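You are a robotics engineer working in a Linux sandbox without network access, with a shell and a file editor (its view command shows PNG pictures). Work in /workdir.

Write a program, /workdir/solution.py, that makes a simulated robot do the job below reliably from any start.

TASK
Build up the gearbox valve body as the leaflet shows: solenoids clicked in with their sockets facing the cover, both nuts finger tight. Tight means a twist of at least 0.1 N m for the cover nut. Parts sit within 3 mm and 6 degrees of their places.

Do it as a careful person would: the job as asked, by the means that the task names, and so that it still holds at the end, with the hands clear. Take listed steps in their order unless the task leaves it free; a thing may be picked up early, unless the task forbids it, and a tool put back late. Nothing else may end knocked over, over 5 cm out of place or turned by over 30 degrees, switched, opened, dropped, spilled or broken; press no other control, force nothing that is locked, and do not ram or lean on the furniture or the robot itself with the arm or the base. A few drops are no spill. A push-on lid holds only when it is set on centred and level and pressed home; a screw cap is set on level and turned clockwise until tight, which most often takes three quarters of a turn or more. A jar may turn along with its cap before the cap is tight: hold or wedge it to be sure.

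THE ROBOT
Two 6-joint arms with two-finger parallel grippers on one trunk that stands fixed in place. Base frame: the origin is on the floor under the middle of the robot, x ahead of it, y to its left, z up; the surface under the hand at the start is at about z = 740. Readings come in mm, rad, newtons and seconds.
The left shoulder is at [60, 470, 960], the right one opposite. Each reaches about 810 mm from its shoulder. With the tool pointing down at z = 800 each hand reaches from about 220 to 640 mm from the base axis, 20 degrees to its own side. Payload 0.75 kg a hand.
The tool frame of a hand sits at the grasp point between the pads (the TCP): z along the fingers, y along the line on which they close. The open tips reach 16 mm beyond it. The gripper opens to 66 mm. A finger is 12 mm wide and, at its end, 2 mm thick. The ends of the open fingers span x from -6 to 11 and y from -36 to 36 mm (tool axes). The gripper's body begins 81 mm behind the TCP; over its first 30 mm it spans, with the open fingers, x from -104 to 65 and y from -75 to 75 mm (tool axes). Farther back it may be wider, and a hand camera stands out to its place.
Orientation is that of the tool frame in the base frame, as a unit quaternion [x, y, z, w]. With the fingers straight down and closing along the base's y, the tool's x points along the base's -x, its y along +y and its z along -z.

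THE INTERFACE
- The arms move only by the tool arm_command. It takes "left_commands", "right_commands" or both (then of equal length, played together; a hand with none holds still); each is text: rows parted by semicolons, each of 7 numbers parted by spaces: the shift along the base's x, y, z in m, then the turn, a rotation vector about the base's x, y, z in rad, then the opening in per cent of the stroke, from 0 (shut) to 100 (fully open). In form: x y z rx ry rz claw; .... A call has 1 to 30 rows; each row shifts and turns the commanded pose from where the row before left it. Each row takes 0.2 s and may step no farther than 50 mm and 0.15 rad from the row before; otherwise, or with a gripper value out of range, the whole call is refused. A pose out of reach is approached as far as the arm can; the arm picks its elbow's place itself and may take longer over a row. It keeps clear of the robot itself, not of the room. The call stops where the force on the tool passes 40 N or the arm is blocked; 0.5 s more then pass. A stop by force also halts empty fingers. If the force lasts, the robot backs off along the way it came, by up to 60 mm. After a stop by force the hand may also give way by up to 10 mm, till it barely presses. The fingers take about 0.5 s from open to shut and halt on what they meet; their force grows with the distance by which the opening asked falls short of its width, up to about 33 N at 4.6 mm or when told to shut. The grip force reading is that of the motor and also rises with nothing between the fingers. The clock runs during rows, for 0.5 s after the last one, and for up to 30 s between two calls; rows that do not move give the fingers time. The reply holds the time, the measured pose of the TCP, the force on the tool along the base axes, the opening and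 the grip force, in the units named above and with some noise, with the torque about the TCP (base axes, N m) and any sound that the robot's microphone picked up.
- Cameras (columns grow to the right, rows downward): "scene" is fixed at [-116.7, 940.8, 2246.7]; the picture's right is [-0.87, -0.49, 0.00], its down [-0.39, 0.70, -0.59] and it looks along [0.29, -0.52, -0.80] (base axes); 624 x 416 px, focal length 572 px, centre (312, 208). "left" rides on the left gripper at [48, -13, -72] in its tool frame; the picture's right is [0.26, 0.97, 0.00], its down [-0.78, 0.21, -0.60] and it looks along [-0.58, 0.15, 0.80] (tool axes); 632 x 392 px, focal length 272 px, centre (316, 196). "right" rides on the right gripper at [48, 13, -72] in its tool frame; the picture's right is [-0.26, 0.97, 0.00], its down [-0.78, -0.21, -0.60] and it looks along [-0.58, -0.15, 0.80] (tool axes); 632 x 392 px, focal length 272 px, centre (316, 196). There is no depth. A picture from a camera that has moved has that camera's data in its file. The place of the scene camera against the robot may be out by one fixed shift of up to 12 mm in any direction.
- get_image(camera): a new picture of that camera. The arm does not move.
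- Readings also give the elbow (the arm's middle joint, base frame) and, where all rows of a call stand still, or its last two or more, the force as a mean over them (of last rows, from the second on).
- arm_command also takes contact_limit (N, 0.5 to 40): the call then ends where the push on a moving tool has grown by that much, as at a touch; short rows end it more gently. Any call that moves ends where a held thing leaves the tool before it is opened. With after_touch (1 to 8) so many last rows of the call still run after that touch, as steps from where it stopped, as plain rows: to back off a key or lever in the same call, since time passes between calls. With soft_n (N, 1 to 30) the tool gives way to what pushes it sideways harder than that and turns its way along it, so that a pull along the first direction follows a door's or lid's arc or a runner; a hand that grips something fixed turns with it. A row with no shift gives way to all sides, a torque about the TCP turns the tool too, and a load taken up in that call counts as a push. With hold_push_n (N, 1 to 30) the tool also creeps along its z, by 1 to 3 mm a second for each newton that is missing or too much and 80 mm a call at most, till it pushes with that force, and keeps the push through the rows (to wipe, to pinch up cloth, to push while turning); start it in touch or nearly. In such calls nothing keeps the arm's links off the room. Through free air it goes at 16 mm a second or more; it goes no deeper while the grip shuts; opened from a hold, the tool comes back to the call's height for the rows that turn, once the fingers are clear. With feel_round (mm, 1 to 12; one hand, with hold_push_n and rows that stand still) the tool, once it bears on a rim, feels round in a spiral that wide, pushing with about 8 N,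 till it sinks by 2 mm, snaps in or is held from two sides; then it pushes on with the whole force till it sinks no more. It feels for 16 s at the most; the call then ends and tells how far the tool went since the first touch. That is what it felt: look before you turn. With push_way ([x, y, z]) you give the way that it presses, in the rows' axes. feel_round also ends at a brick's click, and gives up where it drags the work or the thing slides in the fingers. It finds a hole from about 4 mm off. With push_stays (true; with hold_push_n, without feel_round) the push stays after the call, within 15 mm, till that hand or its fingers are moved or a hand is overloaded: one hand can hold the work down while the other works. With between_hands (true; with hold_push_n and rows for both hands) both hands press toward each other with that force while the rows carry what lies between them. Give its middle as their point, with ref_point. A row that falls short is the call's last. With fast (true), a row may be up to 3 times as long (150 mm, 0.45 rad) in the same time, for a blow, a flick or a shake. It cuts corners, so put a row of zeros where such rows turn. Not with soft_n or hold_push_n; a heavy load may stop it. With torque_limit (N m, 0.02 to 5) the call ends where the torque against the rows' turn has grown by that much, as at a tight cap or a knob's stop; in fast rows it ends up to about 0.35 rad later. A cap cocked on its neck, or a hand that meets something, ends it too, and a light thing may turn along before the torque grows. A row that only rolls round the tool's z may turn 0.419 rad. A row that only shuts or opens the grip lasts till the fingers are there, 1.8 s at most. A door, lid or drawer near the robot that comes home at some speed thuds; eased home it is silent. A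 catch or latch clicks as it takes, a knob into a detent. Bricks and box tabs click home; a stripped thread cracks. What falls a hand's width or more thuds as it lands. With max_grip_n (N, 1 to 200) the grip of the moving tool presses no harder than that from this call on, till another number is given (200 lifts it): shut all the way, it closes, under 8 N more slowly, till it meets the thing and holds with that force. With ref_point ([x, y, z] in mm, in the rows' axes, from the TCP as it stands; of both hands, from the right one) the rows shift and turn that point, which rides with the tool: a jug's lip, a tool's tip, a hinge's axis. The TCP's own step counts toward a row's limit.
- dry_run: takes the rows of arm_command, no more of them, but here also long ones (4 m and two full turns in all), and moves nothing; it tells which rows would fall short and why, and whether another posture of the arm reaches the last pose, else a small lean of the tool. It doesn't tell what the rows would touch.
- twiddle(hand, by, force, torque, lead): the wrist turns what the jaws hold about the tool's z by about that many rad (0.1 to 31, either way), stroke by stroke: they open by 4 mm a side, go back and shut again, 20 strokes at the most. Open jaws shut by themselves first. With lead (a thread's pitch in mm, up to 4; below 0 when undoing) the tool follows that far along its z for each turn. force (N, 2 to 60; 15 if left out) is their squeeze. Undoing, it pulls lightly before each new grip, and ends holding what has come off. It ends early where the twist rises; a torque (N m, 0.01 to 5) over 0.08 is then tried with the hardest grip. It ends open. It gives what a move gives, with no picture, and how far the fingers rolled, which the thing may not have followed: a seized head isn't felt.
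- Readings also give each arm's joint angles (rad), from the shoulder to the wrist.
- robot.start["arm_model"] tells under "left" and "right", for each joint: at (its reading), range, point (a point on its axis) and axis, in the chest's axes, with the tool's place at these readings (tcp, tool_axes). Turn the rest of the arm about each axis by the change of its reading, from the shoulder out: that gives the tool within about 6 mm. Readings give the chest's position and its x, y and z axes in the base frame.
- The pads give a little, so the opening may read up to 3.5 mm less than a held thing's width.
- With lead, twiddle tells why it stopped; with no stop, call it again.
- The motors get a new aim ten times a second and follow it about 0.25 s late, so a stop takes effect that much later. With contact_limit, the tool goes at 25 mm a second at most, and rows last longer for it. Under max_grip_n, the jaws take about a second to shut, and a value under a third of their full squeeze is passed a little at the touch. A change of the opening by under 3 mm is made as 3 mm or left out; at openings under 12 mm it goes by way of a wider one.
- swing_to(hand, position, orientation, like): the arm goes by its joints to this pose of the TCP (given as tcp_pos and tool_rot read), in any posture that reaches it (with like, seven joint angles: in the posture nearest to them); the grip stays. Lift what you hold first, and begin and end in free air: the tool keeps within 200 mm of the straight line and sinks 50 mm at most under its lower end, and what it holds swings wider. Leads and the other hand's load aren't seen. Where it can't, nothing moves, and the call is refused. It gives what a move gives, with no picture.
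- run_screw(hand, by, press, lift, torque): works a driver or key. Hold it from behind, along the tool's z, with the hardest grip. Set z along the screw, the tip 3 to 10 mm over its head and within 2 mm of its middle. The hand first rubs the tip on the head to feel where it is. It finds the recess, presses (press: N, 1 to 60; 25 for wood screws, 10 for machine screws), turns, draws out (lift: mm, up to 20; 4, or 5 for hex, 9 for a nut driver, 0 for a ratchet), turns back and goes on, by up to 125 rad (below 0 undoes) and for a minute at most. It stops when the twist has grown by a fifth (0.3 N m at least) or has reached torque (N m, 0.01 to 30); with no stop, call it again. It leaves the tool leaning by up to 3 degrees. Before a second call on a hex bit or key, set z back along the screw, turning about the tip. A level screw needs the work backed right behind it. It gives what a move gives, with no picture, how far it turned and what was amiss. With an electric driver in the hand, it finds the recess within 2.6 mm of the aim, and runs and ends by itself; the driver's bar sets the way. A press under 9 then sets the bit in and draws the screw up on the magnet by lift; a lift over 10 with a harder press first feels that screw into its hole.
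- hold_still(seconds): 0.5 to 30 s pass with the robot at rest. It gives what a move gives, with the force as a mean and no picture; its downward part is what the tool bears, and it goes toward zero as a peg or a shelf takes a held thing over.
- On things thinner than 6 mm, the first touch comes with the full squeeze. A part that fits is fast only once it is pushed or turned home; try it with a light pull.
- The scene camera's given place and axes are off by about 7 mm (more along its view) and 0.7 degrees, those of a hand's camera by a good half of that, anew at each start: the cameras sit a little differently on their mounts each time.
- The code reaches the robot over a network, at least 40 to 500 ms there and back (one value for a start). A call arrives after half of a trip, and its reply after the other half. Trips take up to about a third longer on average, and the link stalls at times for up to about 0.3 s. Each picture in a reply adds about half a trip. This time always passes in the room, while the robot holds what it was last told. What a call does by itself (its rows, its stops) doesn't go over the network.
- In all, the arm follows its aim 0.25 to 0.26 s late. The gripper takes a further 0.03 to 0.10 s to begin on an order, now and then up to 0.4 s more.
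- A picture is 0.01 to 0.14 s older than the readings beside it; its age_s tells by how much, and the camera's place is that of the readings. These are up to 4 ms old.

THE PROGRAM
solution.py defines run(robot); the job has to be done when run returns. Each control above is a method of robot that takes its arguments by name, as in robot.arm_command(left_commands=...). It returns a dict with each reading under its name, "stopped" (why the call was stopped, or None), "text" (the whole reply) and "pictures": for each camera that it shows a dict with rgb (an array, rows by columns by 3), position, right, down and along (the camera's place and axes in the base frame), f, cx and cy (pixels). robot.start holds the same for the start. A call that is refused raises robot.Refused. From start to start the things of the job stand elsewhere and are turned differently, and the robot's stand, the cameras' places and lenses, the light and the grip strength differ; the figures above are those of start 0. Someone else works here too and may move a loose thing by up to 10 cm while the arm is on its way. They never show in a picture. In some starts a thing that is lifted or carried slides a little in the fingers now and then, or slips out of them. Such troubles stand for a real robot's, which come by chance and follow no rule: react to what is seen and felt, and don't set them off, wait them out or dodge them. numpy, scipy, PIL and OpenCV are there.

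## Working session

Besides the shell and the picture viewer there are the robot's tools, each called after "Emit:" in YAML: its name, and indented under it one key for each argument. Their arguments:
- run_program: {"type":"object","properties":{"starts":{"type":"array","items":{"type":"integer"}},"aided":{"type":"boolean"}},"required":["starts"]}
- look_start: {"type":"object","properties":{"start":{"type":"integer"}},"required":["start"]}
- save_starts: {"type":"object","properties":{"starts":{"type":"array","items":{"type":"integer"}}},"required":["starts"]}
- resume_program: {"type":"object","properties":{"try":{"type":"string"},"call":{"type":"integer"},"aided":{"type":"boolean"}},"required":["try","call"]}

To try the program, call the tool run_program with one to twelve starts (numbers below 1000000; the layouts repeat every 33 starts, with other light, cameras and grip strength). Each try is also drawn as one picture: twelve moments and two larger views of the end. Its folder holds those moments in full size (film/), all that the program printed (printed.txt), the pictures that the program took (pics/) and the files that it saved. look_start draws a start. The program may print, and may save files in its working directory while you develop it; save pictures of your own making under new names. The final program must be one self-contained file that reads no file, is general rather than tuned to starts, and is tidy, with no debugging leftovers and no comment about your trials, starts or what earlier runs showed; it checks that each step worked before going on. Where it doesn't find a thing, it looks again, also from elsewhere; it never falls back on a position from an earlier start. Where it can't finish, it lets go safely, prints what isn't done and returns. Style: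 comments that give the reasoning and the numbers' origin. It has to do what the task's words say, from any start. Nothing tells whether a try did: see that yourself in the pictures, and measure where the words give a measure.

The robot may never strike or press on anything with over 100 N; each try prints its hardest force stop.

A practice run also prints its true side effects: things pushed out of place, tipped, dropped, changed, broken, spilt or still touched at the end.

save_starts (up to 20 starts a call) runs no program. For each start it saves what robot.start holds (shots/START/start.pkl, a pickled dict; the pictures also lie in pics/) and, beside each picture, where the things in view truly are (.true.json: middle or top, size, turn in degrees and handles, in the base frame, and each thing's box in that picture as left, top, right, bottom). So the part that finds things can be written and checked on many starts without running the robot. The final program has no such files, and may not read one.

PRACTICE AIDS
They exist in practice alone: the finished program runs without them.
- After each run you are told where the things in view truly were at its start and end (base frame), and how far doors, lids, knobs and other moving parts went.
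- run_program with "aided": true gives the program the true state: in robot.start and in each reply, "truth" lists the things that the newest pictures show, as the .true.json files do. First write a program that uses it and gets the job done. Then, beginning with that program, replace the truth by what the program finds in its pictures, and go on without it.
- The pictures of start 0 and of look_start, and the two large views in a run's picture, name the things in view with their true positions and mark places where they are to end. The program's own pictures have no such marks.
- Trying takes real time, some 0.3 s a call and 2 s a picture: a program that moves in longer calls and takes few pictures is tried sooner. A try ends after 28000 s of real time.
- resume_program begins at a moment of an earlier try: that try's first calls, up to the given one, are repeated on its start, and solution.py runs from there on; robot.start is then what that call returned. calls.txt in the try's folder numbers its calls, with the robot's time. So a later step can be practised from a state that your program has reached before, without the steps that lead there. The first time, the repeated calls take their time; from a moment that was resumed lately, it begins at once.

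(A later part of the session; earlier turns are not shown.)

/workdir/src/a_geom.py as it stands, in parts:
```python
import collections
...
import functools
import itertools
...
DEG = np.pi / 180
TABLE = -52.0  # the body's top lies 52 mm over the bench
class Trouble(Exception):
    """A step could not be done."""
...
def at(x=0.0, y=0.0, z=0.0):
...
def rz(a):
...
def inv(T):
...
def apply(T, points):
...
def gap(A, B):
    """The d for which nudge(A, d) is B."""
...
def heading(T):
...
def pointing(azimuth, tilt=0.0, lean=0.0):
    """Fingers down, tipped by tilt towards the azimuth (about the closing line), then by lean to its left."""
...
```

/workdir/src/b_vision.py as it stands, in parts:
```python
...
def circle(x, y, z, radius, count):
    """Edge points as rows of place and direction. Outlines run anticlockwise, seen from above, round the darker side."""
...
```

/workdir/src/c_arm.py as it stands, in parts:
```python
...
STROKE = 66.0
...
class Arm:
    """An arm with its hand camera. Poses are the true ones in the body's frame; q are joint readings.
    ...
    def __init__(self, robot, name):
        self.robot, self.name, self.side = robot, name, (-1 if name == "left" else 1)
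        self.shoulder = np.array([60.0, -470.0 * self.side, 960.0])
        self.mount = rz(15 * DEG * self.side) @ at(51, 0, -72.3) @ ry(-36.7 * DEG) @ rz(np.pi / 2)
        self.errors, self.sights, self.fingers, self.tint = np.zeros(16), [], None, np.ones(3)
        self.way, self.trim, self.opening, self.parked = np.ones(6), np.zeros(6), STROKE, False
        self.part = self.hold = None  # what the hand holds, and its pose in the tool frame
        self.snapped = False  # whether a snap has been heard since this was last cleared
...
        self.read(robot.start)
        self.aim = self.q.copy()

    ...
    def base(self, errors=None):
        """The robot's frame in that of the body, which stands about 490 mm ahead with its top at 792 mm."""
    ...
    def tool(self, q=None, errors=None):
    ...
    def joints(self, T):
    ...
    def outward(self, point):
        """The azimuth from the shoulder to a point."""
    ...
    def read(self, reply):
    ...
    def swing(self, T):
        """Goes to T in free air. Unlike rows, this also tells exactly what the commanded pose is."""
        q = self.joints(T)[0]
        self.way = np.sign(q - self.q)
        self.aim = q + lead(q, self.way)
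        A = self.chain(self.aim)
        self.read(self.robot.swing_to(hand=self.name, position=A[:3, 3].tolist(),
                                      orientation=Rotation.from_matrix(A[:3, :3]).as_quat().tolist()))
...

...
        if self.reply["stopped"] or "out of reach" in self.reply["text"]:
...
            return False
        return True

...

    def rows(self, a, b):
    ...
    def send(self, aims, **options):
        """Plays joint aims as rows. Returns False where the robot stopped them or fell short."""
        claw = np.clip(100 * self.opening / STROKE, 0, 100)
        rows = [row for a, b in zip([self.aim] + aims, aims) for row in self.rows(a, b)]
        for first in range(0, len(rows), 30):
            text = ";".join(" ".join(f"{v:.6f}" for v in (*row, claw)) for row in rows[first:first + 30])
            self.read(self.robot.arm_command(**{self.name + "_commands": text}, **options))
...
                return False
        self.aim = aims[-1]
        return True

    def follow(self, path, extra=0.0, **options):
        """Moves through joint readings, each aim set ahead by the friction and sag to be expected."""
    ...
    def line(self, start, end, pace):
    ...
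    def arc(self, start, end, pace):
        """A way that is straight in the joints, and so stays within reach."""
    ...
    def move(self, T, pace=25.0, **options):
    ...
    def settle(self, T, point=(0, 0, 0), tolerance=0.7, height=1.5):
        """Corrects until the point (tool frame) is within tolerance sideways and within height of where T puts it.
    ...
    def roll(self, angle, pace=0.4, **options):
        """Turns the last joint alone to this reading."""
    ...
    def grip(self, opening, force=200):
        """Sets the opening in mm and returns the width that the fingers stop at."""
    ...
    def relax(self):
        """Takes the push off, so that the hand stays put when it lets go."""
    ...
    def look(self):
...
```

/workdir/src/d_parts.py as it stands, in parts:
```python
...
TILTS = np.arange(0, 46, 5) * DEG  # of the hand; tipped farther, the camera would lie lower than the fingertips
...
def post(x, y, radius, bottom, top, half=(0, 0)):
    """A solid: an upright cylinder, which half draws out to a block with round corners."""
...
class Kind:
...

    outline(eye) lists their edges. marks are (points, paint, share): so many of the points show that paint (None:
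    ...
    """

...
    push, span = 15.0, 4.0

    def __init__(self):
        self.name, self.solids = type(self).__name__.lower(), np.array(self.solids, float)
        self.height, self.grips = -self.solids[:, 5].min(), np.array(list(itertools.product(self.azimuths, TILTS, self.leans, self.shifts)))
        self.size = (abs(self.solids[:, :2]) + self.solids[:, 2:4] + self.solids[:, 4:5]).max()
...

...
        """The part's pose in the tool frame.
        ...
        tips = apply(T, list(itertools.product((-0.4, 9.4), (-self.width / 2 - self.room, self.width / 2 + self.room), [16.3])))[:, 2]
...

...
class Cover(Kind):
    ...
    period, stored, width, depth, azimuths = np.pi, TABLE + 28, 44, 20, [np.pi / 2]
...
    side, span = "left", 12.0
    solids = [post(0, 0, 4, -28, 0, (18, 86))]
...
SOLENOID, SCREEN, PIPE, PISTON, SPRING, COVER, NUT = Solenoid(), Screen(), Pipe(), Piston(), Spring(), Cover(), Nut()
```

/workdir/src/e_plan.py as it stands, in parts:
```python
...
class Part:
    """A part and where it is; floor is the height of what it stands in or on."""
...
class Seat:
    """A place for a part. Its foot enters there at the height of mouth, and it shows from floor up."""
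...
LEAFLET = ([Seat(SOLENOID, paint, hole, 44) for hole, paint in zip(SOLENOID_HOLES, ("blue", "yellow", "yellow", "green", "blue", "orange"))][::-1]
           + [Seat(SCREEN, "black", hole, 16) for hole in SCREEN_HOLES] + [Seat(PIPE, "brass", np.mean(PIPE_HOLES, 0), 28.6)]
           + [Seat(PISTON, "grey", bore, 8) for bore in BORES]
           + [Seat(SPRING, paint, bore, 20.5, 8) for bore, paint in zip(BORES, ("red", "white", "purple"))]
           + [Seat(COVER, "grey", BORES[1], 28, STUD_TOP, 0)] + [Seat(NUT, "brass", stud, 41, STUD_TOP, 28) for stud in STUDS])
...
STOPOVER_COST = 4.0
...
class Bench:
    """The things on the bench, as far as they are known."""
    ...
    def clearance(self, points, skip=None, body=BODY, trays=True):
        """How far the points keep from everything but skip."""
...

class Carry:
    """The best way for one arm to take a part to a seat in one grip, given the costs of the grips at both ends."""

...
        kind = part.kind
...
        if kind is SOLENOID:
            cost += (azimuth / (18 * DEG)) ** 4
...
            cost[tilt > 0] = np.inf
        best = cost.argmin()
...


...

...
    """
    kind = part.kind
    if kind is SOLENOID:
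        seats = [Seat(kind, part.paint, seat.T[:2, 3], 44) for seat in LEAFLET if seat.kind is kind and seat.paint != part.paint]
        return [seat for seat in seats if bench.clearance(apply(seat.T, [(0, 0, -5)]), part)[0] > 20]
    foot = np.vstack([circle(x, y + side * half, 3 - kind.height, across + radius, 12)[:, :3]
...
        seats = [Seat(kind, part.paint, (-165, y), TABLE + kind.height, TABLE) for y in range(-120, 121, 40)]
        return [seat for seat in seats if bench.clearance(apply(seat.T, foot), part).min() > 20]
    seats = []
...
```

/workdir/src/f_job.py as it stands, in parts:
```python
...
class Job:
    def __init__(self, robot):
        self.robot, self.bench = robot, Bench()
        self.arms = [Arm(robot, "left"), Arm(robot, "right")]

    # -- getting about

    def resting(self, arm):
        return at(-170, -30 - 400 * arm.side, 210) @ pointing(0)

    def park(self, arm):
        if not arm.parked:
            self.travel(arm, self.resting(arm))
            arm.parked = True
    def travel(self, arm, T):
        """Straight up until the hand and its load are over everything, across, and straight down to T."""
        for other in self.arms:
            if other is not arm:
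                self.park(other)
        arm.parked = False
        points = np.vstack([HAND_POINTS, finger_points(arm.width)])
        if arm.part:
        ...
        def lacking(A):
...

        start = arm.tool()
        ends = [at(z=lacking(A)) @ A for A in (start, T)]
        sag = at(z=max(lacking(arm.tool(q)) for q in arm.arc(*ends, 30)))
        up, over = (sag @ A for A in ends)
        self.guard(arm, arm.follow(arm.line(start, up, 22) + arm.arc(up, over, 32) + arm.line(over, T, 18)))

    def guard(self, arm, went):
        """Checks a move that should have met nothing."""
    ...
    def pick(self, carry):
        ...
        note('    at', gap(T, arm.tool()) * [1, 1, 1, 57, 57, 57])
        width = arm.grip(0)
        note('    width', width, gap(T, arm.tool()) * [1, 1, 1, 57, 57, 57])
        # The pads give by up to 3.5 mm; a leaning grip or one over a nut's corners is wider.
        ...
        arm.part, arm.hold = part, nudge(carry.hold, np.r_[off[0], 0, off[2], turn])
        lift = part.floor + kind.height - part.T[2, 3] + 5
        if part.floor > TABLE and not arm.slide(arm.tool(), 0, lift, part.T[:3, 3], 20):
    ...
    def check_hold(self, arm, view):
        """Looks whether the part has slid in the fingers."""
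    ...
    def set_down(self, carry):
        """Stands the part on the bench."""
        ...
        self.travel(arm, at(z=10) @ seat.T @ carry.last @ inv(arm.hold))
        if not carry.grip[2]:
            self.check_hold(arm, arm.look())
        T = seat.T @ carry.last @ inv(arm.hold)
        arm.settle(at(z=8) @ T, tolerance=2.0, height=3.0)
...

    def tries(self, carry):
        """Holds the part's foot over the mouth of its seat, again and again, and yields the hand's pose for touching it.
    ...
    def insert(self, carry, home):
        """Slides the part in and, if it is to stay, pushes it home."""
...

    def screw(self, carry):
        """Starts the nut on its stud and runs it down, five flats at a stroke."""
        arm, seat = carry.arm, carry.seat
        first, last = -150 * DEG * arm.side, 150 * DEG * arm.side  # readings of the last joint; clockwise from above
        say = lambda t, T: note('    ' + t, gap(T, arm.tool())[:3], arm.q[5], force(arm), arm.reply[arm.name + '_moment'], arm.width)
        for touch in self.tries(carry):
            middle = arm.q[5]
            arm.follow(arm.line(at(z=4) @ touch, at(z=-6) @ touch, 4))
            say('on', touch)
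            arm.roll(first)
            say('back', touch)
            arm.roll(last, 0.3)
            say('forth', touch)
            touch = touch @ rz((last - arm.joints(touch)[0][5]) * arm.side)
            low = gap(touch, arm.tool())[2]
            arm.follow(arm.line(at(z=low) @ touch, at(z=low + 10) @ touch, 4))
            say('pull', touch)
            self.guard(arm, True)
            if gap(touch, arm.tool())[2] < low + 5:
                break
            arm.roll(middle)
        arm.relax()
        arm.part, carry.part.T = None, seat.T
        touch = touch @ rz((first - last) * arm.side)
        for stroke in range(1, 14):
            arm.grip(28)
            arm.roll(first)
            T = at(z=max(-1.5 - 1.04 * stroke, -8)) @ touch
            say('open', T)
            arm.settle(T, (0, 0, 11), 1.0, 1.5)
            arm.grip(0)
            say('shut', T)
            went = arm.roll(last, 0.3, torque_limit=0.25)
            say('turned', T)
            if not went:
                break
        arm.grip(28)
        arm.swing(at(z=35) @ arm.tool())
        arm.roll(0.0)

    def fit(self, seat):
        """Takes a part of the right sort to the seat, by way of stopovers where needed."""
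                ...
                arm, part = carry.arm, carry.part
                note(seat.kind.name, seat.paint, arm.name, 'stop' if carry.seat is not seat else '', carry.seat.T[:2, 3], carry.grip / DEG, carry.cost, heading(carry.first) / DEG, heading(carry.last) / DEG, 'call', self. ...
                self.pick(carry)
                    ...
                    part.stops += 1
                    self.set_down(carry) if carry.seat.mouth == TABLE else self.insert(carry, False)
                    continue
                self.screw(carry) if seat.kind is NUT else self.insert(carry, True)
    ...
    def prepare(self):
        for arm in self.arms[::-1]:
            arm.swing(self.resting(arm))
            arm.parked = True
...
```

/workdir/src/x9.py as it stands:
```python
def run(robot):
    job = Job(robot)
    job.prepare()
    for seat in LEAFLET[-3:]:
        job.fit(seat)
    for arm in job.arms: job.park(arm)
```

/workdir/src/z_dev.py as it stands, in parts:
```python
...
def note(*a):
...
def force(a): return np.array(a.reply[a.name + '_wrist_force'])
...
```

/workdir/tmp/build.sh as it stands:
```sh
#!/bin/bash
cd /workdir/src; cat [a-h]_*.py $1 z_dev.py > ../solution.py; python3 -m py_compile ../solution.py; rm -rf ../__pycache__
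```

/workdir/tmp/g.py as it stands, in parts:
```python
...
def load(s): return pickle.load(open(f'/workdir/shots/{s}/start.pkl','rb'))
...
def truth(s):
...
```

```bash
cd /workdir/src; python - <<'E'
import re
def sub(f,a,b,n=1):
    s=open(f).read(); assert s.count(a)>=1,(f,a); open(f,'w').write(s.replace(a,b,n))
# ---- arm: keep track of the commanded pose after stops
sub('c_arm.py','''        self.snapped = False  # whether a snap has been heard since this was last cleared
''','''        self.snapped = False  # whether a snap has been heard since this was last cleared
        self.partner, self.synced = self, False  # the other arm; whether aim is exactly the commanded pose
''')
sub('c_arm.py','''        self.read(self.robot.swing_to(hand=self.name, position=A[:3, 3].tolist(),
                                      orientation=Rotation.from_matrix(A[:3, :3]).as_quat().tolist()))
''','''        self.read(self.robot.swing_to(hand=self.name, position=A[:3, 3].tolist(),
                                      orientation=Rotation.from_matrix(A[:3, :3]).as_quat().tolist()))
        self.synced = True
        return self.went()

    def went(self):
        """Whether the last call ran through. A stop resets the commanded poses of both arms to where they then are."""
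        if self.reply["stopped"] or "out of reach" in self.reply["text"]:
            self.aim, self.synced, self.partner.synced = self.q.copy(), False, False
            return False
        return True

    def sync(self):
        if not self.synced:
            with contextlib.suppress(self.robot.Refused):
                self.swing(self.tool())
''')
sub('c_arm.py','''            if self.reply["stopped"] or "out of reach" in self.reply["text"]:
                self.aim = self.q.copy()  # after a stop the commanded pose is the measured one
                return False
''','''            if not self.went():
                return False
''')
sub('a_geom.py','import collections\n','import collections\nimport contextlib\n')
# ---- parts: grips may be shifted along the cover
sub('d_parts.py','period, floor, azimuths, leans, pad, room, side = 0.0, TABLE, [0.0], [0.0], 4.3, 6.0, "right"',
    'period, floor, azimuths, leans, shifts, pad, room, side = 0.0, TABLE, [0.0], [0.0], [0.0], 4.3, 6.0, "right"')
sub('d_parts.py','itertools.product(self.azimuths, TILTS, self.leans)','itertools.product(self.azimuths, TILTS, self.leans, self.shifts)')
sub('d_parts.py','def hold(self, azimuth, tilt, lean):','def hold(self, azimuth, tilt, lean, shift):')
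sub('d_parts.py','return inv(at(z=-min(self.depth + 30 * abs(lean), self.height - 2) - tips.min()) @ T)','return inv(at(0, shift, -min(self.depth + 30 * abs(lean), self.height - 2) - tips.min()) @ T)')
sub('d_parts.py','''    leans, room = np.arange(-28, 29, 7) * DEG, 9.0  # far out, only a hand that leans across it gets there
''','''    # Far out, only a hand that leans across it and takes it near one end gets there.
    leans, shifts, room = np.arange(-21, 22, 7) * DEG, [0.0, -30.0, -60.0], 9.0
''')
# ---- planner
s=open('e_plan.py').read()
a=s.index('class Carry:'); 
s=s[:a]+'''class Carry:
    """The best way for one arm to take a part to a seat in one grip, given the costs of the grips at both ends."""

    def __init__(self, arm, part, start, seat, taking, leaving):
        kind = part.kind
        azimuth, tilt, lean, shift = kind.grips.T
        cost = taking[0] + leaving[0] + (tilt / (20 * DEG)) ** 2 + (lean / (10 * DEG)) ** 2 + (shift / 50) ** 2
        self.dragged = kind is COVER and seat.mouth == TABLE
        if kind is SOLENOID:
            cost += (azimuth / (18 * DEG)) ** 4
        if kind is COVER and not self.dragged:
            # It weighs about 5 N, which is all that the shoulder can raise at 600 mm, and hangs level only in a square grip.
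            cost += (max(0, np.linalg.norm(start[:2, 3] - apply(arm.base(), arm.shoulder)[:2]) - 570) / 8) ** 2
            cost[(lean != 0) | (shift != 0)] = np.inf
        if kind is NUT and seat.mouth > TABLE:
            cost[tilt > 0] = np.inf
        best = cost.argmin()
        self.arm, self.part, self.seat, self.cost, self.grip = arm, part, seat, cost[best], kind.grips[best]
        self.hold, self.first = kind.hold(*self.grip), rz(taking[1][best])
        self.last = self.first if self.dragged else rz(leaving[1][best])


def stopovers(bench, arms, part):
    """Free places where a part can be stood to change arms or grip.

    These are vacant holes for a solenoid, places that the cover can be dragged to, and else a row in front of the body.
    """
    kind = part.kind
    if kind is SOLENOID:
        seats = [Seat(kind, part.paint, seat.T[:2, 3], 44) for seat in LEAFLET if seat.kind is kind and seat.paint != part.paint]
        return [seat for seat in seats if bench.clearance(apply(seat.T, [(0, 0, -5)]), part)[0] > 20]
    foot = np.vstack([circle(x, y + side * half, 3 - kind.height, across + radius, 12)[:, :3]
                      for x, y, across, half, radius, _, _ in kind.solids for side in np.linspace(-0.8, 0.8, 7)])
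    if kind is not COVER:
        seats = [Seat(kind, part.paint, (-165, y), TABLE + kind.height, TABLE) for y in range(-120, 121, 40)]
        return [seat for seat in seats if bench.clearance(apply(seat.T, foot), part).min() > 20]
    seats = []
    for azimuth in arms[0].outward(part.T[:3, 3]) + np.arange(-30, 31, 20) * DEG:
        for way in range(20, 161, 20):
            seat = Seat(kind, part.paint, part.T[:2, 3] - way * rz(azimuth)[:2, 0], TABLE + kind.height, TABLE)
            seat.T = seat.T @ rz(heading(part.T))
            if bench.clearance(apply(seat.T, foot), part).min() < 10:
                break
            seats.append(seat)
    return seats


def plan(bench, arms, parts, seat):
    """The next carry of one of the parts: straight to the seat, or to a stopover where that is much easier."""
    @functools.lru_cache(None)
    def grips(arm, part, place):
        return bench.grips(arm, part, place.T, part.kind.room if place is part or part.kind is COVER else 3)

    def best(part, start, goal):
        return min((Carry(arm, part, start.T, goal, grips(arm, part, start), grips(arm, part, goal)) for arm in arms), key=lambda carry: carry.cost)

    direct = min((best(part, part, seat) for part in parts), key=lambda carry: carry.cost)
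    options = [(direct.cost, direct)]
    if direct.cost > STOPOVER_COST:
        part = min(parts, key=lambda part: min(grips(arm, part, part)[0].min() for arm in arms))
        for stop in stopovers(bench, arms, part):
            first = best(part, part, stop)
            way = np.linalg.norm(gap(part.T, stop.T)[:2]) * first.dragged
            options.append((first.cost + best(part, stop, seat).cost + way / 50 + STOPOVER_COST * 4 ** part.stops, first))
    cost, carry = min(options, key=lambda option: option[0])
    if cost > 80:
        raise Trouble("no grip reaches both the part and its place")
    return carry
'''
open('e_plan.py','w').write(s)
E
cd ../tmp; cat > a33.py <<'E'
from d import *
from g import truth, load
KINDS={k.name:k for k in (SOLENOID,SCREEN,PIPE,PISTON,SPRING,COVER,NUT)}
class R: pass
for s in map(int,sys.argv[1:]):
    r=R(); r.start=load(s); TR=truth(s); arms=[Arm(r,'left'),Arm(r,'right')]
    ys=np.mean([t['centre'][1] for t in TR if 'solenoid' in t['name']])
    by=80 if ys>300 else -20
    for a in arms: a.errors[12:14]=[-2.5,30-by]
    B=Bench()
    for t in TR:
        K=KINDS.get(t['name'].split()[1])
        if not K: continue
        T=at(t['centre'][0]-492.5,t['centre'][1]-by,K.stored)@rz((t['yaw']+90)*DEG)@at(4.5 if K is SOLENOID else 0)
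        if K is COVER: B.loose.append(Part(K,'grey',T,K.floor))
        if K.floor>TABLE: B.trays.append(post(*T[:2,3],34,TABLE,K.floor))
    B.fitted=[Part(x.kind,x.paint,x.T,0) for x in LEAFLET[:-3]]
    seat=LEAFLET[-3]; p=B.loose[0]; o=''; t0=time.time()
    for k in range(3):
        d=np.hypot(*(p.T[:2,3]+[492.5,by]-[60,470]))
        try: c=plan(B,arms,[p],seat)
        except Trouble: o+=' FAIL'; break
        o+=' | d=%.0f %s t%d l%d s%d cost %.1f by %s'%(d,c.arm.name[0].upper(),round(c.grip[1]/DEG),round(c.grip[2]/DEG),c.grip[3],c.cost,(c.seat.T[:2,3]-p.T[:2,3]).round()); p.T=c.seat.T; p.stops+=1
        if c.seat is seat: break
    print(s,by,'%.0fs'%(time.time()-t0),o)
E
(OMP_NUM_THREADS=1 python a33.py 12 7 30 11 2 13 31 29 15 27 8 &  OMP_NUM_THREADS=1 python a33.py 32 16 20 23 24 4 26 9 1 19 0; wait)
```

```text
32 80 5s  | d=612 L t0 l14 s0 cost 2.8 by [-56. -21.] | d=560 L t0 l0 s0 cost 0.6 by [-148. -232.]
16 80 1s  | d=610 L t0 l14 s0 cost 2.8 by [-13.  15.] | d=593 L t15 l0 s0 cost 12.4 by [-162. -160.]
20 -20 2s  | d=610 L t10 l-7 s-30 cost 2.2 by [-35.  19.] | d=571 L t15 l0 s0 cost 1.7 by [-145. -282.]
23 -20 3s  | d=606 L t5 l7 s-30 cost 2.4 by [-39.   9.] | d=567 L t15 l0 s0 cost 1.7 by [-122. -230.]
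24 80 6s  | d=599 L t10 l7 s0 cost 1.2 by [-40.  -2.] | d=560 L t0 l0 s0 cost 0.4 by [-156. -272.]
4 80 4s  | d=596 L t5 l7 s0 cost 1.2 by [-40.  -0.] | d=556 L t0 l0 s0 cost 0.4 by [-149. -253.]
26 80 2s  | d=595 L t5 l0 s-30 cost 1.0 by [-35.  19.] | d=555 L t0 l0 s0 cost 0.4 by [-129. -180.]
9 80 5s  | d=591 L t5 l-7 s0 cost 1.3 by [-19.   7.] | d=571 L t5 l0 s0 cost 0.9 by [-166. -265.]
1 80 5s  | d=585 L t15 l0 s0 cost 5.3 by [-178. -250.]
19 -20 0s  | d=575 L t15 l0 s0 cost 1.7 by [-155. -299.]
0 80 0s  | d=565 L t0 l0 s0 cost 0.9 by [-151. -220.]
12 -20 3s  | d=698 L t20 l21 s-60 cost 9.0 by [-83. 137.] | d=565 L t15 l0 s0 cost 1.7 by [-131. -257.]
7 -20 3s  | d=697 L t25 l14 s-60 cost 6.6 by [-82. 137.] | d=564 L t15 l0 s0 cost 1.6 by [-129. -253.]
30 -20 3s  FAIL
11 80 3s  | d=672 L t10 l21 s-60 cost 9.0 by [-81.  88.] | d=571 L t5 l0 s0 cost 1.2 by [-161. -242.]
2 80 3s  | d=660 L t5 l21 s0 cost 7.9 by [-70.  71.] | d=575 L t0 l0 s0 cost 2.2 by [-167. -251.]
13 80 3s  | d=649 L t20 l7 s-30 cost 2.8 by [-79.  11.] | d=570 L t5 l0 s0 cost 0.5 by [-139. -165.]
31 80 3s  | d=646 L t5 l21 s0 cost 5.6 by [-75.  29.] | d=567 L t5 l0 s0 cost 0.8 by [-161. -261.]
29 80 4s  | d=624 L t10 l7 s-30 cost 1.4 by [-59.   9.] | d=565 L t5 l0 s0 cost 0.4 by [-133. -163.]
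15 80 5s  | d=624 L t0 l-14 s0 cost 3.7 by [-57.  20.] | d=565 L t0 l0 s0 cost 0.8 by [-161. -276.]
27 -20 6s  | d=619 L t10 l7 s-30 cost 1.6 by [-58. -14.] | d=568 L t15 l0 s0 cost 1.5 by [-137. -266.]
8 80 4s  | d=614 L t0 l14 s0 cost 3.0 by [-60.   4.] | d=555 L t0 l0 s0 cost 0.7 by [-139. -215.]
```

```bash
cd /workdir/tmp; sed -i 's/np.arange(-30, 31, 20) \* DEG:/np.arange(-50, 31, 20) * DEG:/; s/for way in range(20, 161, 20):/for way in range(25, 201, 25):/' ../src/e_plan.py; cat > t4.py <<'E'
exec(open('a33.py').read().split("    seat=LEAFLET[-3]")[0].replace('sys.argv[1:]','[30]'))
p=B.loose[0]; a=arms[0]
c,t=B.grips(a,p,p.T,9)
for i in np.argsort(c)[:6]:
    g=COVER.grips[i]; T=p.T@rz(t[i])@inv(COVER.hold(*g)); print(c[i],g*[57.3,57.3,57.3,1],a.joints(T))
for g in COVER.grips:
    for tt in (0,np.pi):
        q,r=a.joints(p.T@rz(tt)@inv(COVER.hold(*g)))
        if r<592: print(g*[57.3,57.3,57.3,1],q,r)
E
OMP_NUM_THREADS=1 python t4.py;  OMP_NUM_THREADS=1 python a33.py 16 30
```

```text
inf [ 90.01   0.   -21.     0.  ] (array([ 0.43,  1.22,  0.52, -0.13,  1.05,  1.93]), np.float64(609.6941344856252))
inf [ 90.01   0.   -21.   -30.  ] (array([ 0.48,  1.22,  0.52, -0.14,  1.06,  1.98]), np.float64(619.5553536712074))
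inf [ 90.01   0.   -21.   -60.  ] (array([ 0.52,  1.22,  0.52, -0.16,  1.07,  2.03]), np.float64(630.6906808405639))
inf [ 90.01   0.   -14.     0.  ] (array([ 0.42,  1.22,  0.52, -0.08,  1.17,  1.89]), np.float64(633.5142093173304))
inf [ 90.01   0.   -14.   -30.  ] (array([ 0.47,  1.22,  0.52, -0.09,  1.18,  1.94]), np.float64(643.0102270131023))
inf [ 90.01   0.   -14.   -60.  ] (array([ 0.51,  1.22,  0.52, -0.1 ,  1.18,  1.99]), np.float64(653.7461668567706))
[ 90.01  10.    21.   -60.  ] [ 0.29  1.15  0.67  0.12  0.93 -1.42] 588.9975083318825
[ 90.01  15.    21.   -30.  ] [ 0.32  1.17  0.63  0.21  0.93 -1.42] 591.3767183612156
[ 90.01  15.    21.   -60.  ] [ 0.27  1.14  0.7   0.24  0.9  -1.49] 586.3531124656265
[ 90.01  20.    21.   -30.  ] [ 0.29  1.16  0.68  0.33  0.9  -1.5 ] 588.4836469543379
[ 90.01  20.    21.   -60.  ] [ 0.24  1.14  0.73  0.36  0.89 -1.57] 584.2978081902252
[90.01 25.   21.    0.  ] [ 0.31  1.19  0.64  0.42  0.89 -1.5 ] 591.0859288470492
[ 90.01  25.    21.   -30.  ] [ 0.26  1.16  0.71  0.46  0.88 -1.57] 586.217893224705
[ 90.01  25.    21.   -60.  ] [ 0.21  1.14  0.75  0.49  0.88 -1.64] 582.8552662476717
[90.01 30.   21.    0.  ] [ 0.28  1.19  0.67  0.55  0.87 -1.58] 588.690004730423
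[ 90.01  30.    21.   -30.  ] [ 0.23  1.16  0.73  0.58  0.88 -1.66] 584.6073725210096
[ 90.01  30.    21.   -60.  ] [ 0.18  1.15  0.76  0.61  0.89 -1.72] 582.044361146409
[90.01 35.   21.    0.  ] [ 0.26  1.19  0.7   0.68  0.87 -1.67] 587.0001725587041
[ 90.01  35.    21.   -30.  ] [ 0.21  1.17  0.74  0.71  0.88 -1.73] 583.6745777009885
[ 90.01  35.    21.   -60.  ] [ 0.16  1.16  0.76  0.73  0.91 -1.79] 581.8787010407805
[90.01 40.   21.    0.  ] [ 0.24  1.2   0.71  0.81  0.88 -1.75] 586.0415198752988
[ 90.01  40.    21.   -30.  ] [ 0.18  1.19  0.74  0.83  0.9  -1.81] 583.4359732922627
[ 90.01  40.    21.   -60.  ] [ 0.13  1.18  0.75  0.84  0.93 -1.85] 582.3662136879417
[90.01 45.   21.    0.  ] [ 0.21  1.22  0.71  0.93  0.9  -1.82] 585.8321607472025
[ 90.01  45.    21.   -30.  ] [ 0.16  1.21  0.74  0.94  0.93 -1.87] 583.9014689058747
[ 90.01  45.    21.   -60.  ] [ 0.11  1.21  0.74  0.94  0.96 -1.91] 583.5088090295982
16 80 2s  | d=610 L t0 l14 s0 cost 2.9 by [-25.  71.] | d=565 L t0 l0 s0 cost 0.8 by [-149. -215.]
30 -20 4s  FAIL
```

```bash
cd /workdir/src; sed -i 's/np.arange(-21, 22, 7) \* DEG, \[0.0, -30.0, -60.0\]/np.arange(-24, 25, 6) * DEG, [0.0, -30.0, -60.0]/' d_parts.py; cd ../tmp; (OMP_NUM_THREADS=1 python a33.py 30 12 7 & OMP_NUM_THREADS=1 python a33.py 11 2 31; wait); cd ../src; python - <<'E'
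def sub(f,a,b,n=1):
    s=open(f).read(); assert s.count(a)>=1,(f,a); open(f,'w').write(s.replace(a,b,n))
f='f_job.py'
sub(f,'''        self.arms = [Arm(robot, "left"), Arm(robot, "right")]
''','''        self.arms = [Arm(robot, "left"), Arm(robot, "right")]
        self.arms[0].partner, self.arms[1].partner = self.arms[::-1]
''')
sub(f,'''        for other in self.arms:
            if other is not arm:
                self.park(other)
        arm.parked = False
''','''        self.park(arm.partner)
        arm.parked, arm.trim = False, np.clip(arm.trim, -0.005, 0.005)
''')
sub(f,'''        start = arm.tool()
        ends = [at(z=lacking(A)) @ A for A in (start, T)]
        sag = at(z=max(lacking(arm.tool(q)) for q in arm.arc(*ends, 30)))
        up, over = (sag @ A for A in ends)
        self.guard(arm, arm.follow(arm.line(start, up, 22) + arm.arc(up, over, 32) + arm.line(over, T, 18)))
''','''        for pace in (10 if arm.part and arm.part.kind is COVER else 22, 5):
            arm.sync()
            start = arm.tool()
            ends = [at(z=lacking(A)) @ A for A in (start, T)]
            sag = at(z=max(lacking(arm.tool(q)) for q in arm.arc(*ends, 30)))
            up, over = (sag @ A for A in ends)
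            went = arm.follow(arm.line(start, up, pace) + arm.arc(up, over, pace + 10) + arm.line(over, T, 18))
            if "blocked" not in (arm.reply["stopped"] or ""):  # a loaded shoulder that falls behind counts as blocked
                break
        self.guard(arm, went)
''')
sub(f,'''        self.park(arm.partner)
        arm.parked, arm.trim''','''        if not arm.partner.parked and T is not arm.rest:
            self.park(arm.partner)
        arm.parked, arm.trim''')
sub(f,'''    def resting(self, arm):
        return at(-170, -30 - 400 * arm.side, 210) @ pointing(0)

''','')
sub(f,'self.travel(arm, self.resting(arm))','self.travel(arm, arm.rest)')
sub(f,'arm.swing(self.resting(arm))','arm.swing(arm.rest)')
sub('c_arm.py','''        self.errors, self.sights,''','''        self.rest = at(-170, -30 - 400 * self.side, 210) @ pointing(0)  # out of the other arm's way
        self.errors, self.sights,''')
sub(f,'''        width = arm.grip(0)
        note('    width\'''','''        width = arm.grip(0, 15 if carry.dragged else 200)  # a hard grip would tip the cover to the leaning pads
        note('    width\'''')
sub(f,'''        lift = part.floor + kind.height''','''        if carry.dragged:
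            return
        lift = part.floor + kind.height''')
sub(f,'''        if not carry.grip[2]:
            self.check_hold(arm, arm.look())
        T = seat''','''        self.check_hold(arm, arm.look())
        T = seat''')
sub(f,'''    def tries(self, carry):''','''    def drag(self, carry):
        arm, end = carry.arm, carry.seat.T @ carry.last @ inv(carry.arm.hold)
        went = arm.follow(arm.line(arm.tool(), end, 8))
        note('    dragged', gap(end, arm.tool()) * [1, 1, 1, 57, 57, 57], arm.width, force(arm))
        self.guard(arm, went)
        arm.part, carry.part.T = None, carry.seat.T
        arm.grip(STROKE)
        self.guard(arm, arm.move(at(z=45) @ arm.tool(), 8))

    def tries(self, carry):''')
sub(f,'''                    self.set_down(carry) if carry.seat.mouth == TABLE else self.insert(carry, False)
''','''                    self.drag(carry) if carry.dragged else self.set_down(carry) if carry.seat.mouth == TABLE else self.insert(carry, False)
''')
sub(f,'carry.grip / DEG, carry.cost','carry.grip / [DEG, DEG, DEG, 1], carry.cost')
s=open(f).read(); a=s.index('    def screw(self'); b=s.index('    def fit(self')
s=s[:a]+'''    def screw(self, carry):
        """Starts the nut on its stud and runs it down, five flats at a stroke."""
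        arm, seat = carry.arm, carry.seat
        first, last = -150 * DEG * arm.side, 150 * DEG * arm.side  # readings of the last joint; clockwise from above
        say = lambda t, T: note('    ' + t, gap(T, arm.tool())[:3], arm.q[5], force(arm), arm.reply[arm.name + '_moment'], arm.width)
        for touch in self.tries(carry):
            middle = arm.q[5]
            arm.follow(arm.line(at(z=4) @ touch, at(z=-4) @ touch, 4))
            say('on', touch)
            arm.roll(last, 0.3)
            say('forth', touch)
            touch = touch @ rz((last - arm.joints(touch)[0][5]) * arm.side)
            arm.follow(arm.line(touch, at(z=12) @ touch, 4))
            say('pull', touch)
            self.guard(arm, True)
            if gap(touch, arm.tool())[2] < 6:
                break
            arm.roll(middle)
        arm.relax()
        arm.part, carry.part.T = None, seat.T
        for stroke in range(14):
            T = at(z=max(-0.5 - 1.04 * stroke, -8)) @ touch
            arm.grip(28)
            arm.follow(arm.line(T, at(z=7) @ T, 7))
            arm.roll(first)
            T = T @ rz((first - last) * arm.side)
            arm.follow(arm.line(at(z=7) @ T, T, 4))
            say('open', T)
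            arm.settle(T, (0, 0, 11), 1.0, 1.5)
            arm.grip(0)
            say('shut', T)
            if stroke < 7:
                went = arm.roll(last, 0.3, torque_limit=0.2)
                say('turned', T)
            else:
                for a in np.linspace(first, last, 36)[1:]:
                    went = arm.roll(a)
                    say('step', T)
                    if not went or abs(arm.reply[arm.name + '_moment'][2]) > 0.4: went = False; break
            if not went:
                break
        arm.grip(28)
        arm.swing(at(z=35) @ arm.tool())
        arm.roll(0.0)

'''+s[b:]
open(f,'w').write(s)
E
/workdir/tmp/build.sh x9.py
```

```text
11 80 4s  | d=672 L t15 l24 s0 cost 8.7 by [-89.  46.] | d=574 L t5 l0 s0 cost 1.5 by [-154. -200.]
2 80 5s  | d=660 L t0 l-24 s0 cost 7.5 by [-73. 159.] | d=563 L t0 l0 s0 cost 0.7 by [-165. -339.]
31 80 5s  | d=646 L t10 l18 s0 cost 5.3 by [-75.   1.] | d=572 L t5 l0 s0 cost 1.1 by [-161. -233.]
30 -20 6s  | d=685 L t15 l24 s-30 cost 10.0 by [-105.   69.] | d=562 L t15 l0 s0 cost 1.8 by [-126. -253.]
12 -20 4s  | d=698 L t25 l18 s-60 cost 9.0 by [-78. 128.] | d=573 L t15 l0 s0 cost 1.8 by [-137. -249.]
7 -20 4s  | d=697 L t30 l12 s-60 cost 6.8 by [-77. 129.] | d=572 L t15 l0 s0 cost 1.6 by [-134. -245.]
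```

```bash
cd /workdir/src; sed -i 's|(lean / (10 \* DEG)) \*\* 2 + (shift / 50) \*\* 2|(lean / (13 * DEG)) ** 4 + (shift / 50) ** 2|' e_plan.py; /workdir/tmp/build.sh x9.py
```

```text
(no output)
```

Emit:
run_program:
  starts: [30,7,2,20]
  aided: true

```text
start 30: the program ran to its end; ended at 606 s after 303 calls; force stops 0; side effects: none; picture: runs/022_start30/film.png
truly, at the start (base frame, mm): accumulator piston middle [685.0, -179.0, 752.0], turned -59.0 degrees; coil spring middle [367.0, -306.0, 762.0], turned -100.0 degrees; accumulator piston middle [504.0, -368.0, 752.0], turned -94.0 degrees; coil spring middle [358.0, -355.0, 762.0], turned -100.0 degrees; accumulator piston middle [578.0, -419.0, 752.0], turned -84.0 degrees; coil spring middle [376.0, -256.0, 762.0], turned -100.0 degrees; oil screen middle [330.0, -233.0, 766.0], turned -100.0 degrees; oil screen middle [323.0, -272.0, 766.0], turned -100.0 degrees; feed pipe middle [311.0, -338.0, 772.0], turned -100.0 degrees; accumulator cover middle [689.0, 200.0, 755.0], turned -97.0 degrees; shift solenoid middle [429.0, 227.0, 781.0], turned -118.0 degrees; shift solenoid middle [405.0, 183.0, 781.0], turned -118.0 degrees; shift solenoid middle [382.0, 139.0, 781.0], turned -118.0 degrees; shift solenoid middle [373.0, 258.0, 781.0], turned -118.0 degrees; shift solenoid middle [349.0, 214.0, 781.0], turned -118.0 degrees; shift solenoid middle [325.0, 170.0, 781.0], turned -118.0 degrees
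truly, at the end (base frame, mm): coil spring middle [367.0, -306.0, 762.0], turned -100.0 degrees; accumulator piston middle [504.0, -368.0, 752.0], turned -94.0 degrees; coil spring middle [358.0, -355.0, 762.0], turned -100.0 degrees; accumulator piston middle [578.0, -419.0, 752.0], turned -84.0 degrees; coil spring middle [376.0, -256.0, 762.0], turned -100.0 degrees; oil screen middle [330.0, -233.0, 766.0], turned -100.0 degrees; oil screen middle [323.0, -272.0, 766.0], turned -100.0 degrees; feed pipe middle [311.0, -338.0, 772.0], turned -100.0 degrees; accumulator cover middle [458.0, 15.0, 807.0], turned -90.0 degrees; shift solenoid middle [405.0, 183.0, 781.0], turned -118.0 degrees; shift solenoid middle [382.0, 139.0, 781.0], turned -118.0 degrees; shift solenoid middle [373.0, 258.0, 781.0], turned -118.0 degrees; shift solenoid middle [349.0, 214.0, 781.0], turned -118.0 degrees; shift solenoid middle [325.0, 170.0, 781.0], turned -118.0 degrees; cover nut middle [458.0, 93.0, 826.0], turned -98.0 degrees; spring holder middle [343.0, -301.0, 749.0], turned -100.0 degrees

start 7: the program ran to its end; ended at 343 s after 207 calls; force stops 0; side effects: none; picture: runs/022_start7/film.png
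truly, at the start (base frame, mm): accumulator piston middle [514.0, -257.0, 752.0], turned -97.0 degrees; coil spring middle [402.0, -297.0, 762.0], turned -65.0 degrees; accumulator piston middle [572.0, -229.0, 752.0], turned -76.0 degrees; coil spring middle [422.0, -343.0, 762.0], turned -65.0 degrees; accumulator piston middle [701.0, -271.0, 752.0], turned -69.0 degrees; coil spring middle [381.0, -252.0, 762.0], turned -65.0 degrees; oil screen middle [329.0, -259.0, 766.0], turned -65.0 degrees; oil screen middle [346.0, -296.0, 766.0], turned -65.0 degrees; feed pipe middle [374.0, -356.0, 772.0], turned -65.0 degrees; accumulator cover middle [669.0, 131.0, 755.0], turned -80.0 degrees; shift solenoid middle [474.0, 302.0, 781.0], turned -119.0 degrees; shift solenoid middle [449.0, 258.0, 781.0], turned -119.0 degrees; shift solenoid middle [425.0, 215.0, 781.0], turned -119.0 degrees; shift solenoid middle [418.0, 333.0, 781.0], turned -119.0 degrees; shift solenoid middle [393.0, 289.0, 781.0], turned -119.0 degrees; shift solenoid middle [369.0, 246.0, 781.0], turned -119.0 degrees
truly, at the end (base frame, mm): accumulator piston middle [514.0, -257.0, 752.0], turned -97.0 degrees; coil spring middle [402.0, -297.0, 762.0], turned -65.0 degrees; accumulator piston middle [572.0, -229.0, 752.0], turned -76.0 degrees; coil spring middle [422.0, -343.0, 762.0], turned -65.0 degrees; accumulator piston middle [701.0, -271.0, 752.0], turned -69.0 degrees; coil spring middle [381.0, -252.0, 762.0], turned -65.0 degrees; oil screen middle [329.0, -259.0, 766.0], turned -65.0 degrees; oil screen middle [346.0, -296.0, 766.0], turned -65.0 degrees; feed pipe middle [374.0, -356.0, 772.0], turned -65.0 degrees; accumulator cover middle [457.0, 15.0, 807.0],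 turned -90.0 degrees; shift solenoid middle [474.0, 302.0, 781.0], turned -119.0 degrees; shift solenoid middle [449.0, 258.0, 781.0], turned -119.0 degrees; shift solenoid middle [425.0, 215.0, 781.0], turned -119.0 degrees; shift solenoid middle [418.0, 333.0, 781.0], turned -119.0 degrees; shift solenoid middle [393.0, 289.0, 781.0], turned -119.0 degrees; cover nut middle [458.0, 93.0, 826.0], turned -37.0 degrees
Traceback (most recent call last):
  File "solution.py", line 1470, in run
    try: _run(_Rec(robot))
         ~~~~^^^^^^^^^^^^^
  File "solution.py", line 1438, in run
    job.fit(seat)
    ~~~~~~~^^^^^^
  File "solution.py", line 1403, in fit
    carry = plan(bench, self.arms, [part for part in parts if part.stops] or parts, seat)
  File "solution.py", line 1027, in plan
    raise Trouble("no grip reaches both the part and its place")
<run_path>.Trouble: no grip reaches both the part and its place

start 2: the program ran to its end; ended at 585 s after 296 calls; force stops 0; side effects: none; picture: runs/022_start2/film.png
truly, at the start (base frame, mm): accumulator piston middle [496.0, -208.0, 752.0], turned -97.0 degrees; coil spring middle [407.0, -168.0, 762.0], turned -68.0 degrees; accumulator piston middle [539.0, -104.0, 752.0], turned -70.0 degrees; coil spring middle [426.0, -214.0, 762.0], turned -68.0 degrees; accumulator piston middle [581.0, -313.0, 752.0], turned -85.0 degrees; coil spring middle [389.0, -121.0, 762.0], turned -68.0 degrees; oil screen middle [337.0, -125.0, 766.0], turned -68.0 degrees; oil screen middle [352.0, -163.0, 766.0], turned -68.0 degrees; feed pipe middle [376.0, -225.0, 772.0], turned -68.0 degrees; accumulator cover middle [696.0, 295.0, 755.0], turned -101.0 degrees; shift solenoid middle [518.0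, 425.0, 781.0], turned -83.0 degrees; shift solenoid middle [524.0, 376.0, 781.0], turned -83.0 degrees; shift solenoid middle [530.0, 326.0, 781.0], turned -83.0 degrees; shift solenoid middle [455.0, 418.0, 781.0], turned -83.0 degrees; shift solenoid middle [460.0, 368.0, 781.0], turned -83.0 degrees; shift solenoid middle [466.0, 319.0, 781.0], turned -83.0 degrees
truly, at the end (base frame, mm): coil spring middle [407.0, -168.0, 762.0], turned -68.0 degrees; accumulator piston middle [539.0, -104.0, 752.0], turned -70.0 degrees; coil spring middle [426.0, -214.0, 762.0], turned -68.0 degrees; accumulator piston middle [581.0, -313.0, 752.0], turned -85.0 degrees; coil spring middle [389.0, -121.0, 762.0], turned -68.0 degrees; oil screen middle [337.0, -125.0, 766.0], turned -68.0 degrees; oil screen middle [352.0, -163.0, 766.0], turned -68.0 degrees; feed pipe middle [376.0, -225.0, 772.0], turned -68.0 degrees; accumulator cover middle [458.0, 115.0, 807.0], turned 90.0 degrees; shift solenoid middle [512.0, 429.0, 781.0], turned -79.0 degrees; shift solenoid middle [520.0, 380.0, 781.0], turned -81.0 degrees; shift solenoid middle [528.0, 330.0, 781.0], turned -82.0 degrees; shift solenoid middle [449.0, 419.0, 781.0], turned -81.0 degrees; shift solenoid middle [457.0, 370.0, 781.0], turned -81.0 degrees; shift solenoid middle [465.0, 320.0, 781.0], turned -81.0 degrees; cover nut middle [458.0, 37.0, 826.0], turned -96.0 degrees

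start 20: the program ran to its end; ended at 867 s after 568 calls; force stops 0; side effects: none; picture: runs/022_start20/film.png
truly, at the start (base frame, mm): accumulator piston middle [580.0, -220.0, 752.0], turned -58.0 degrees; coil spring middle [459.0, -334.0, 762.0], turned -62.0 degrees; accumulator piston middle [554.0, -294.0, 752.0], turned -115.0 degrees; coil spring middle [482.0, -378.0, 762.0], turned -62.0 degrees; accumulator piston middle [569.0, -358.0, 752.0], turned -97.0 degrees; coil spring middle [435.0, -290.0, 762.0], turned -62.0 degrees; oil screen middle [384.0, -300.0, 766.0], turned -62.0 degrees; oil screen middle [403.0, -335.0, 766.0], turned -62.0 degrees; feed pipe middle [434.0, -394.0, 772.0], turned -62.0 degrees; accumulator cover middle [639.0, 278.0, 755.0], turned -128.0 degrees; shift solenoid middle [481.0, 300.0, 781.0], turned -92.0 degrees; shift solenoid middle [480.0, 250.0, 781.0], turned -92.0 degrees; shift solenoid middle [478.0, 200.0, 781.0], turned -92.0 degrees; shift solenoid middle [417.0, 302.0, 781.0], turned -92.0 degrees; shift solenoid middle [416.0, 252.0, 781.0], turned -92.0 degrees; shift solenoid middle [414.0, 202.0, 781.0], turned -92.0 degrees
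truly, at the end (base frame, mm): accumulator piston middle [580.0, -220.0, 752.0], turned -58.0 degrees; coil spring middle [459.0, -334.0, 762.0], turned -62.0 degrees; accumulator piston middle [554.0, -294.0, 752.0], turned -115.0 degrees; coil spring middle [482.0, -378.0, 762.0], turned -62.0 degrees; accumulator piston middle [569.0, -358.0, 752.0], turned -97.0 degrees; coil spring middle [435.0, -290.0, 762.0], turned -62.0 degrees; oil screen middle [384.0, -300.0, 766.0], turned -62.0 degrees; oil screen middle [403.0, -335.0, 766.0], turned -62.0 degrees; feed pipe middle [434.0, -394.0, 772.0], turned -62.0 degrees; accumulator cover middle [458.0, 14.0, 807.0], turned 90.0 degrees; shift solenoid middle [414.0, 202.0, 781.0], turned -92.0 degrees; cover nut middle [458.0, -63.0, 826.0], turned -120.0 degrees; spring holder middle [437.0, -345.0, 749.0], turned -62.0 degrees; solenoid holder middle [452.0, 251.0, 755.0], turned -92.0 degrees
```

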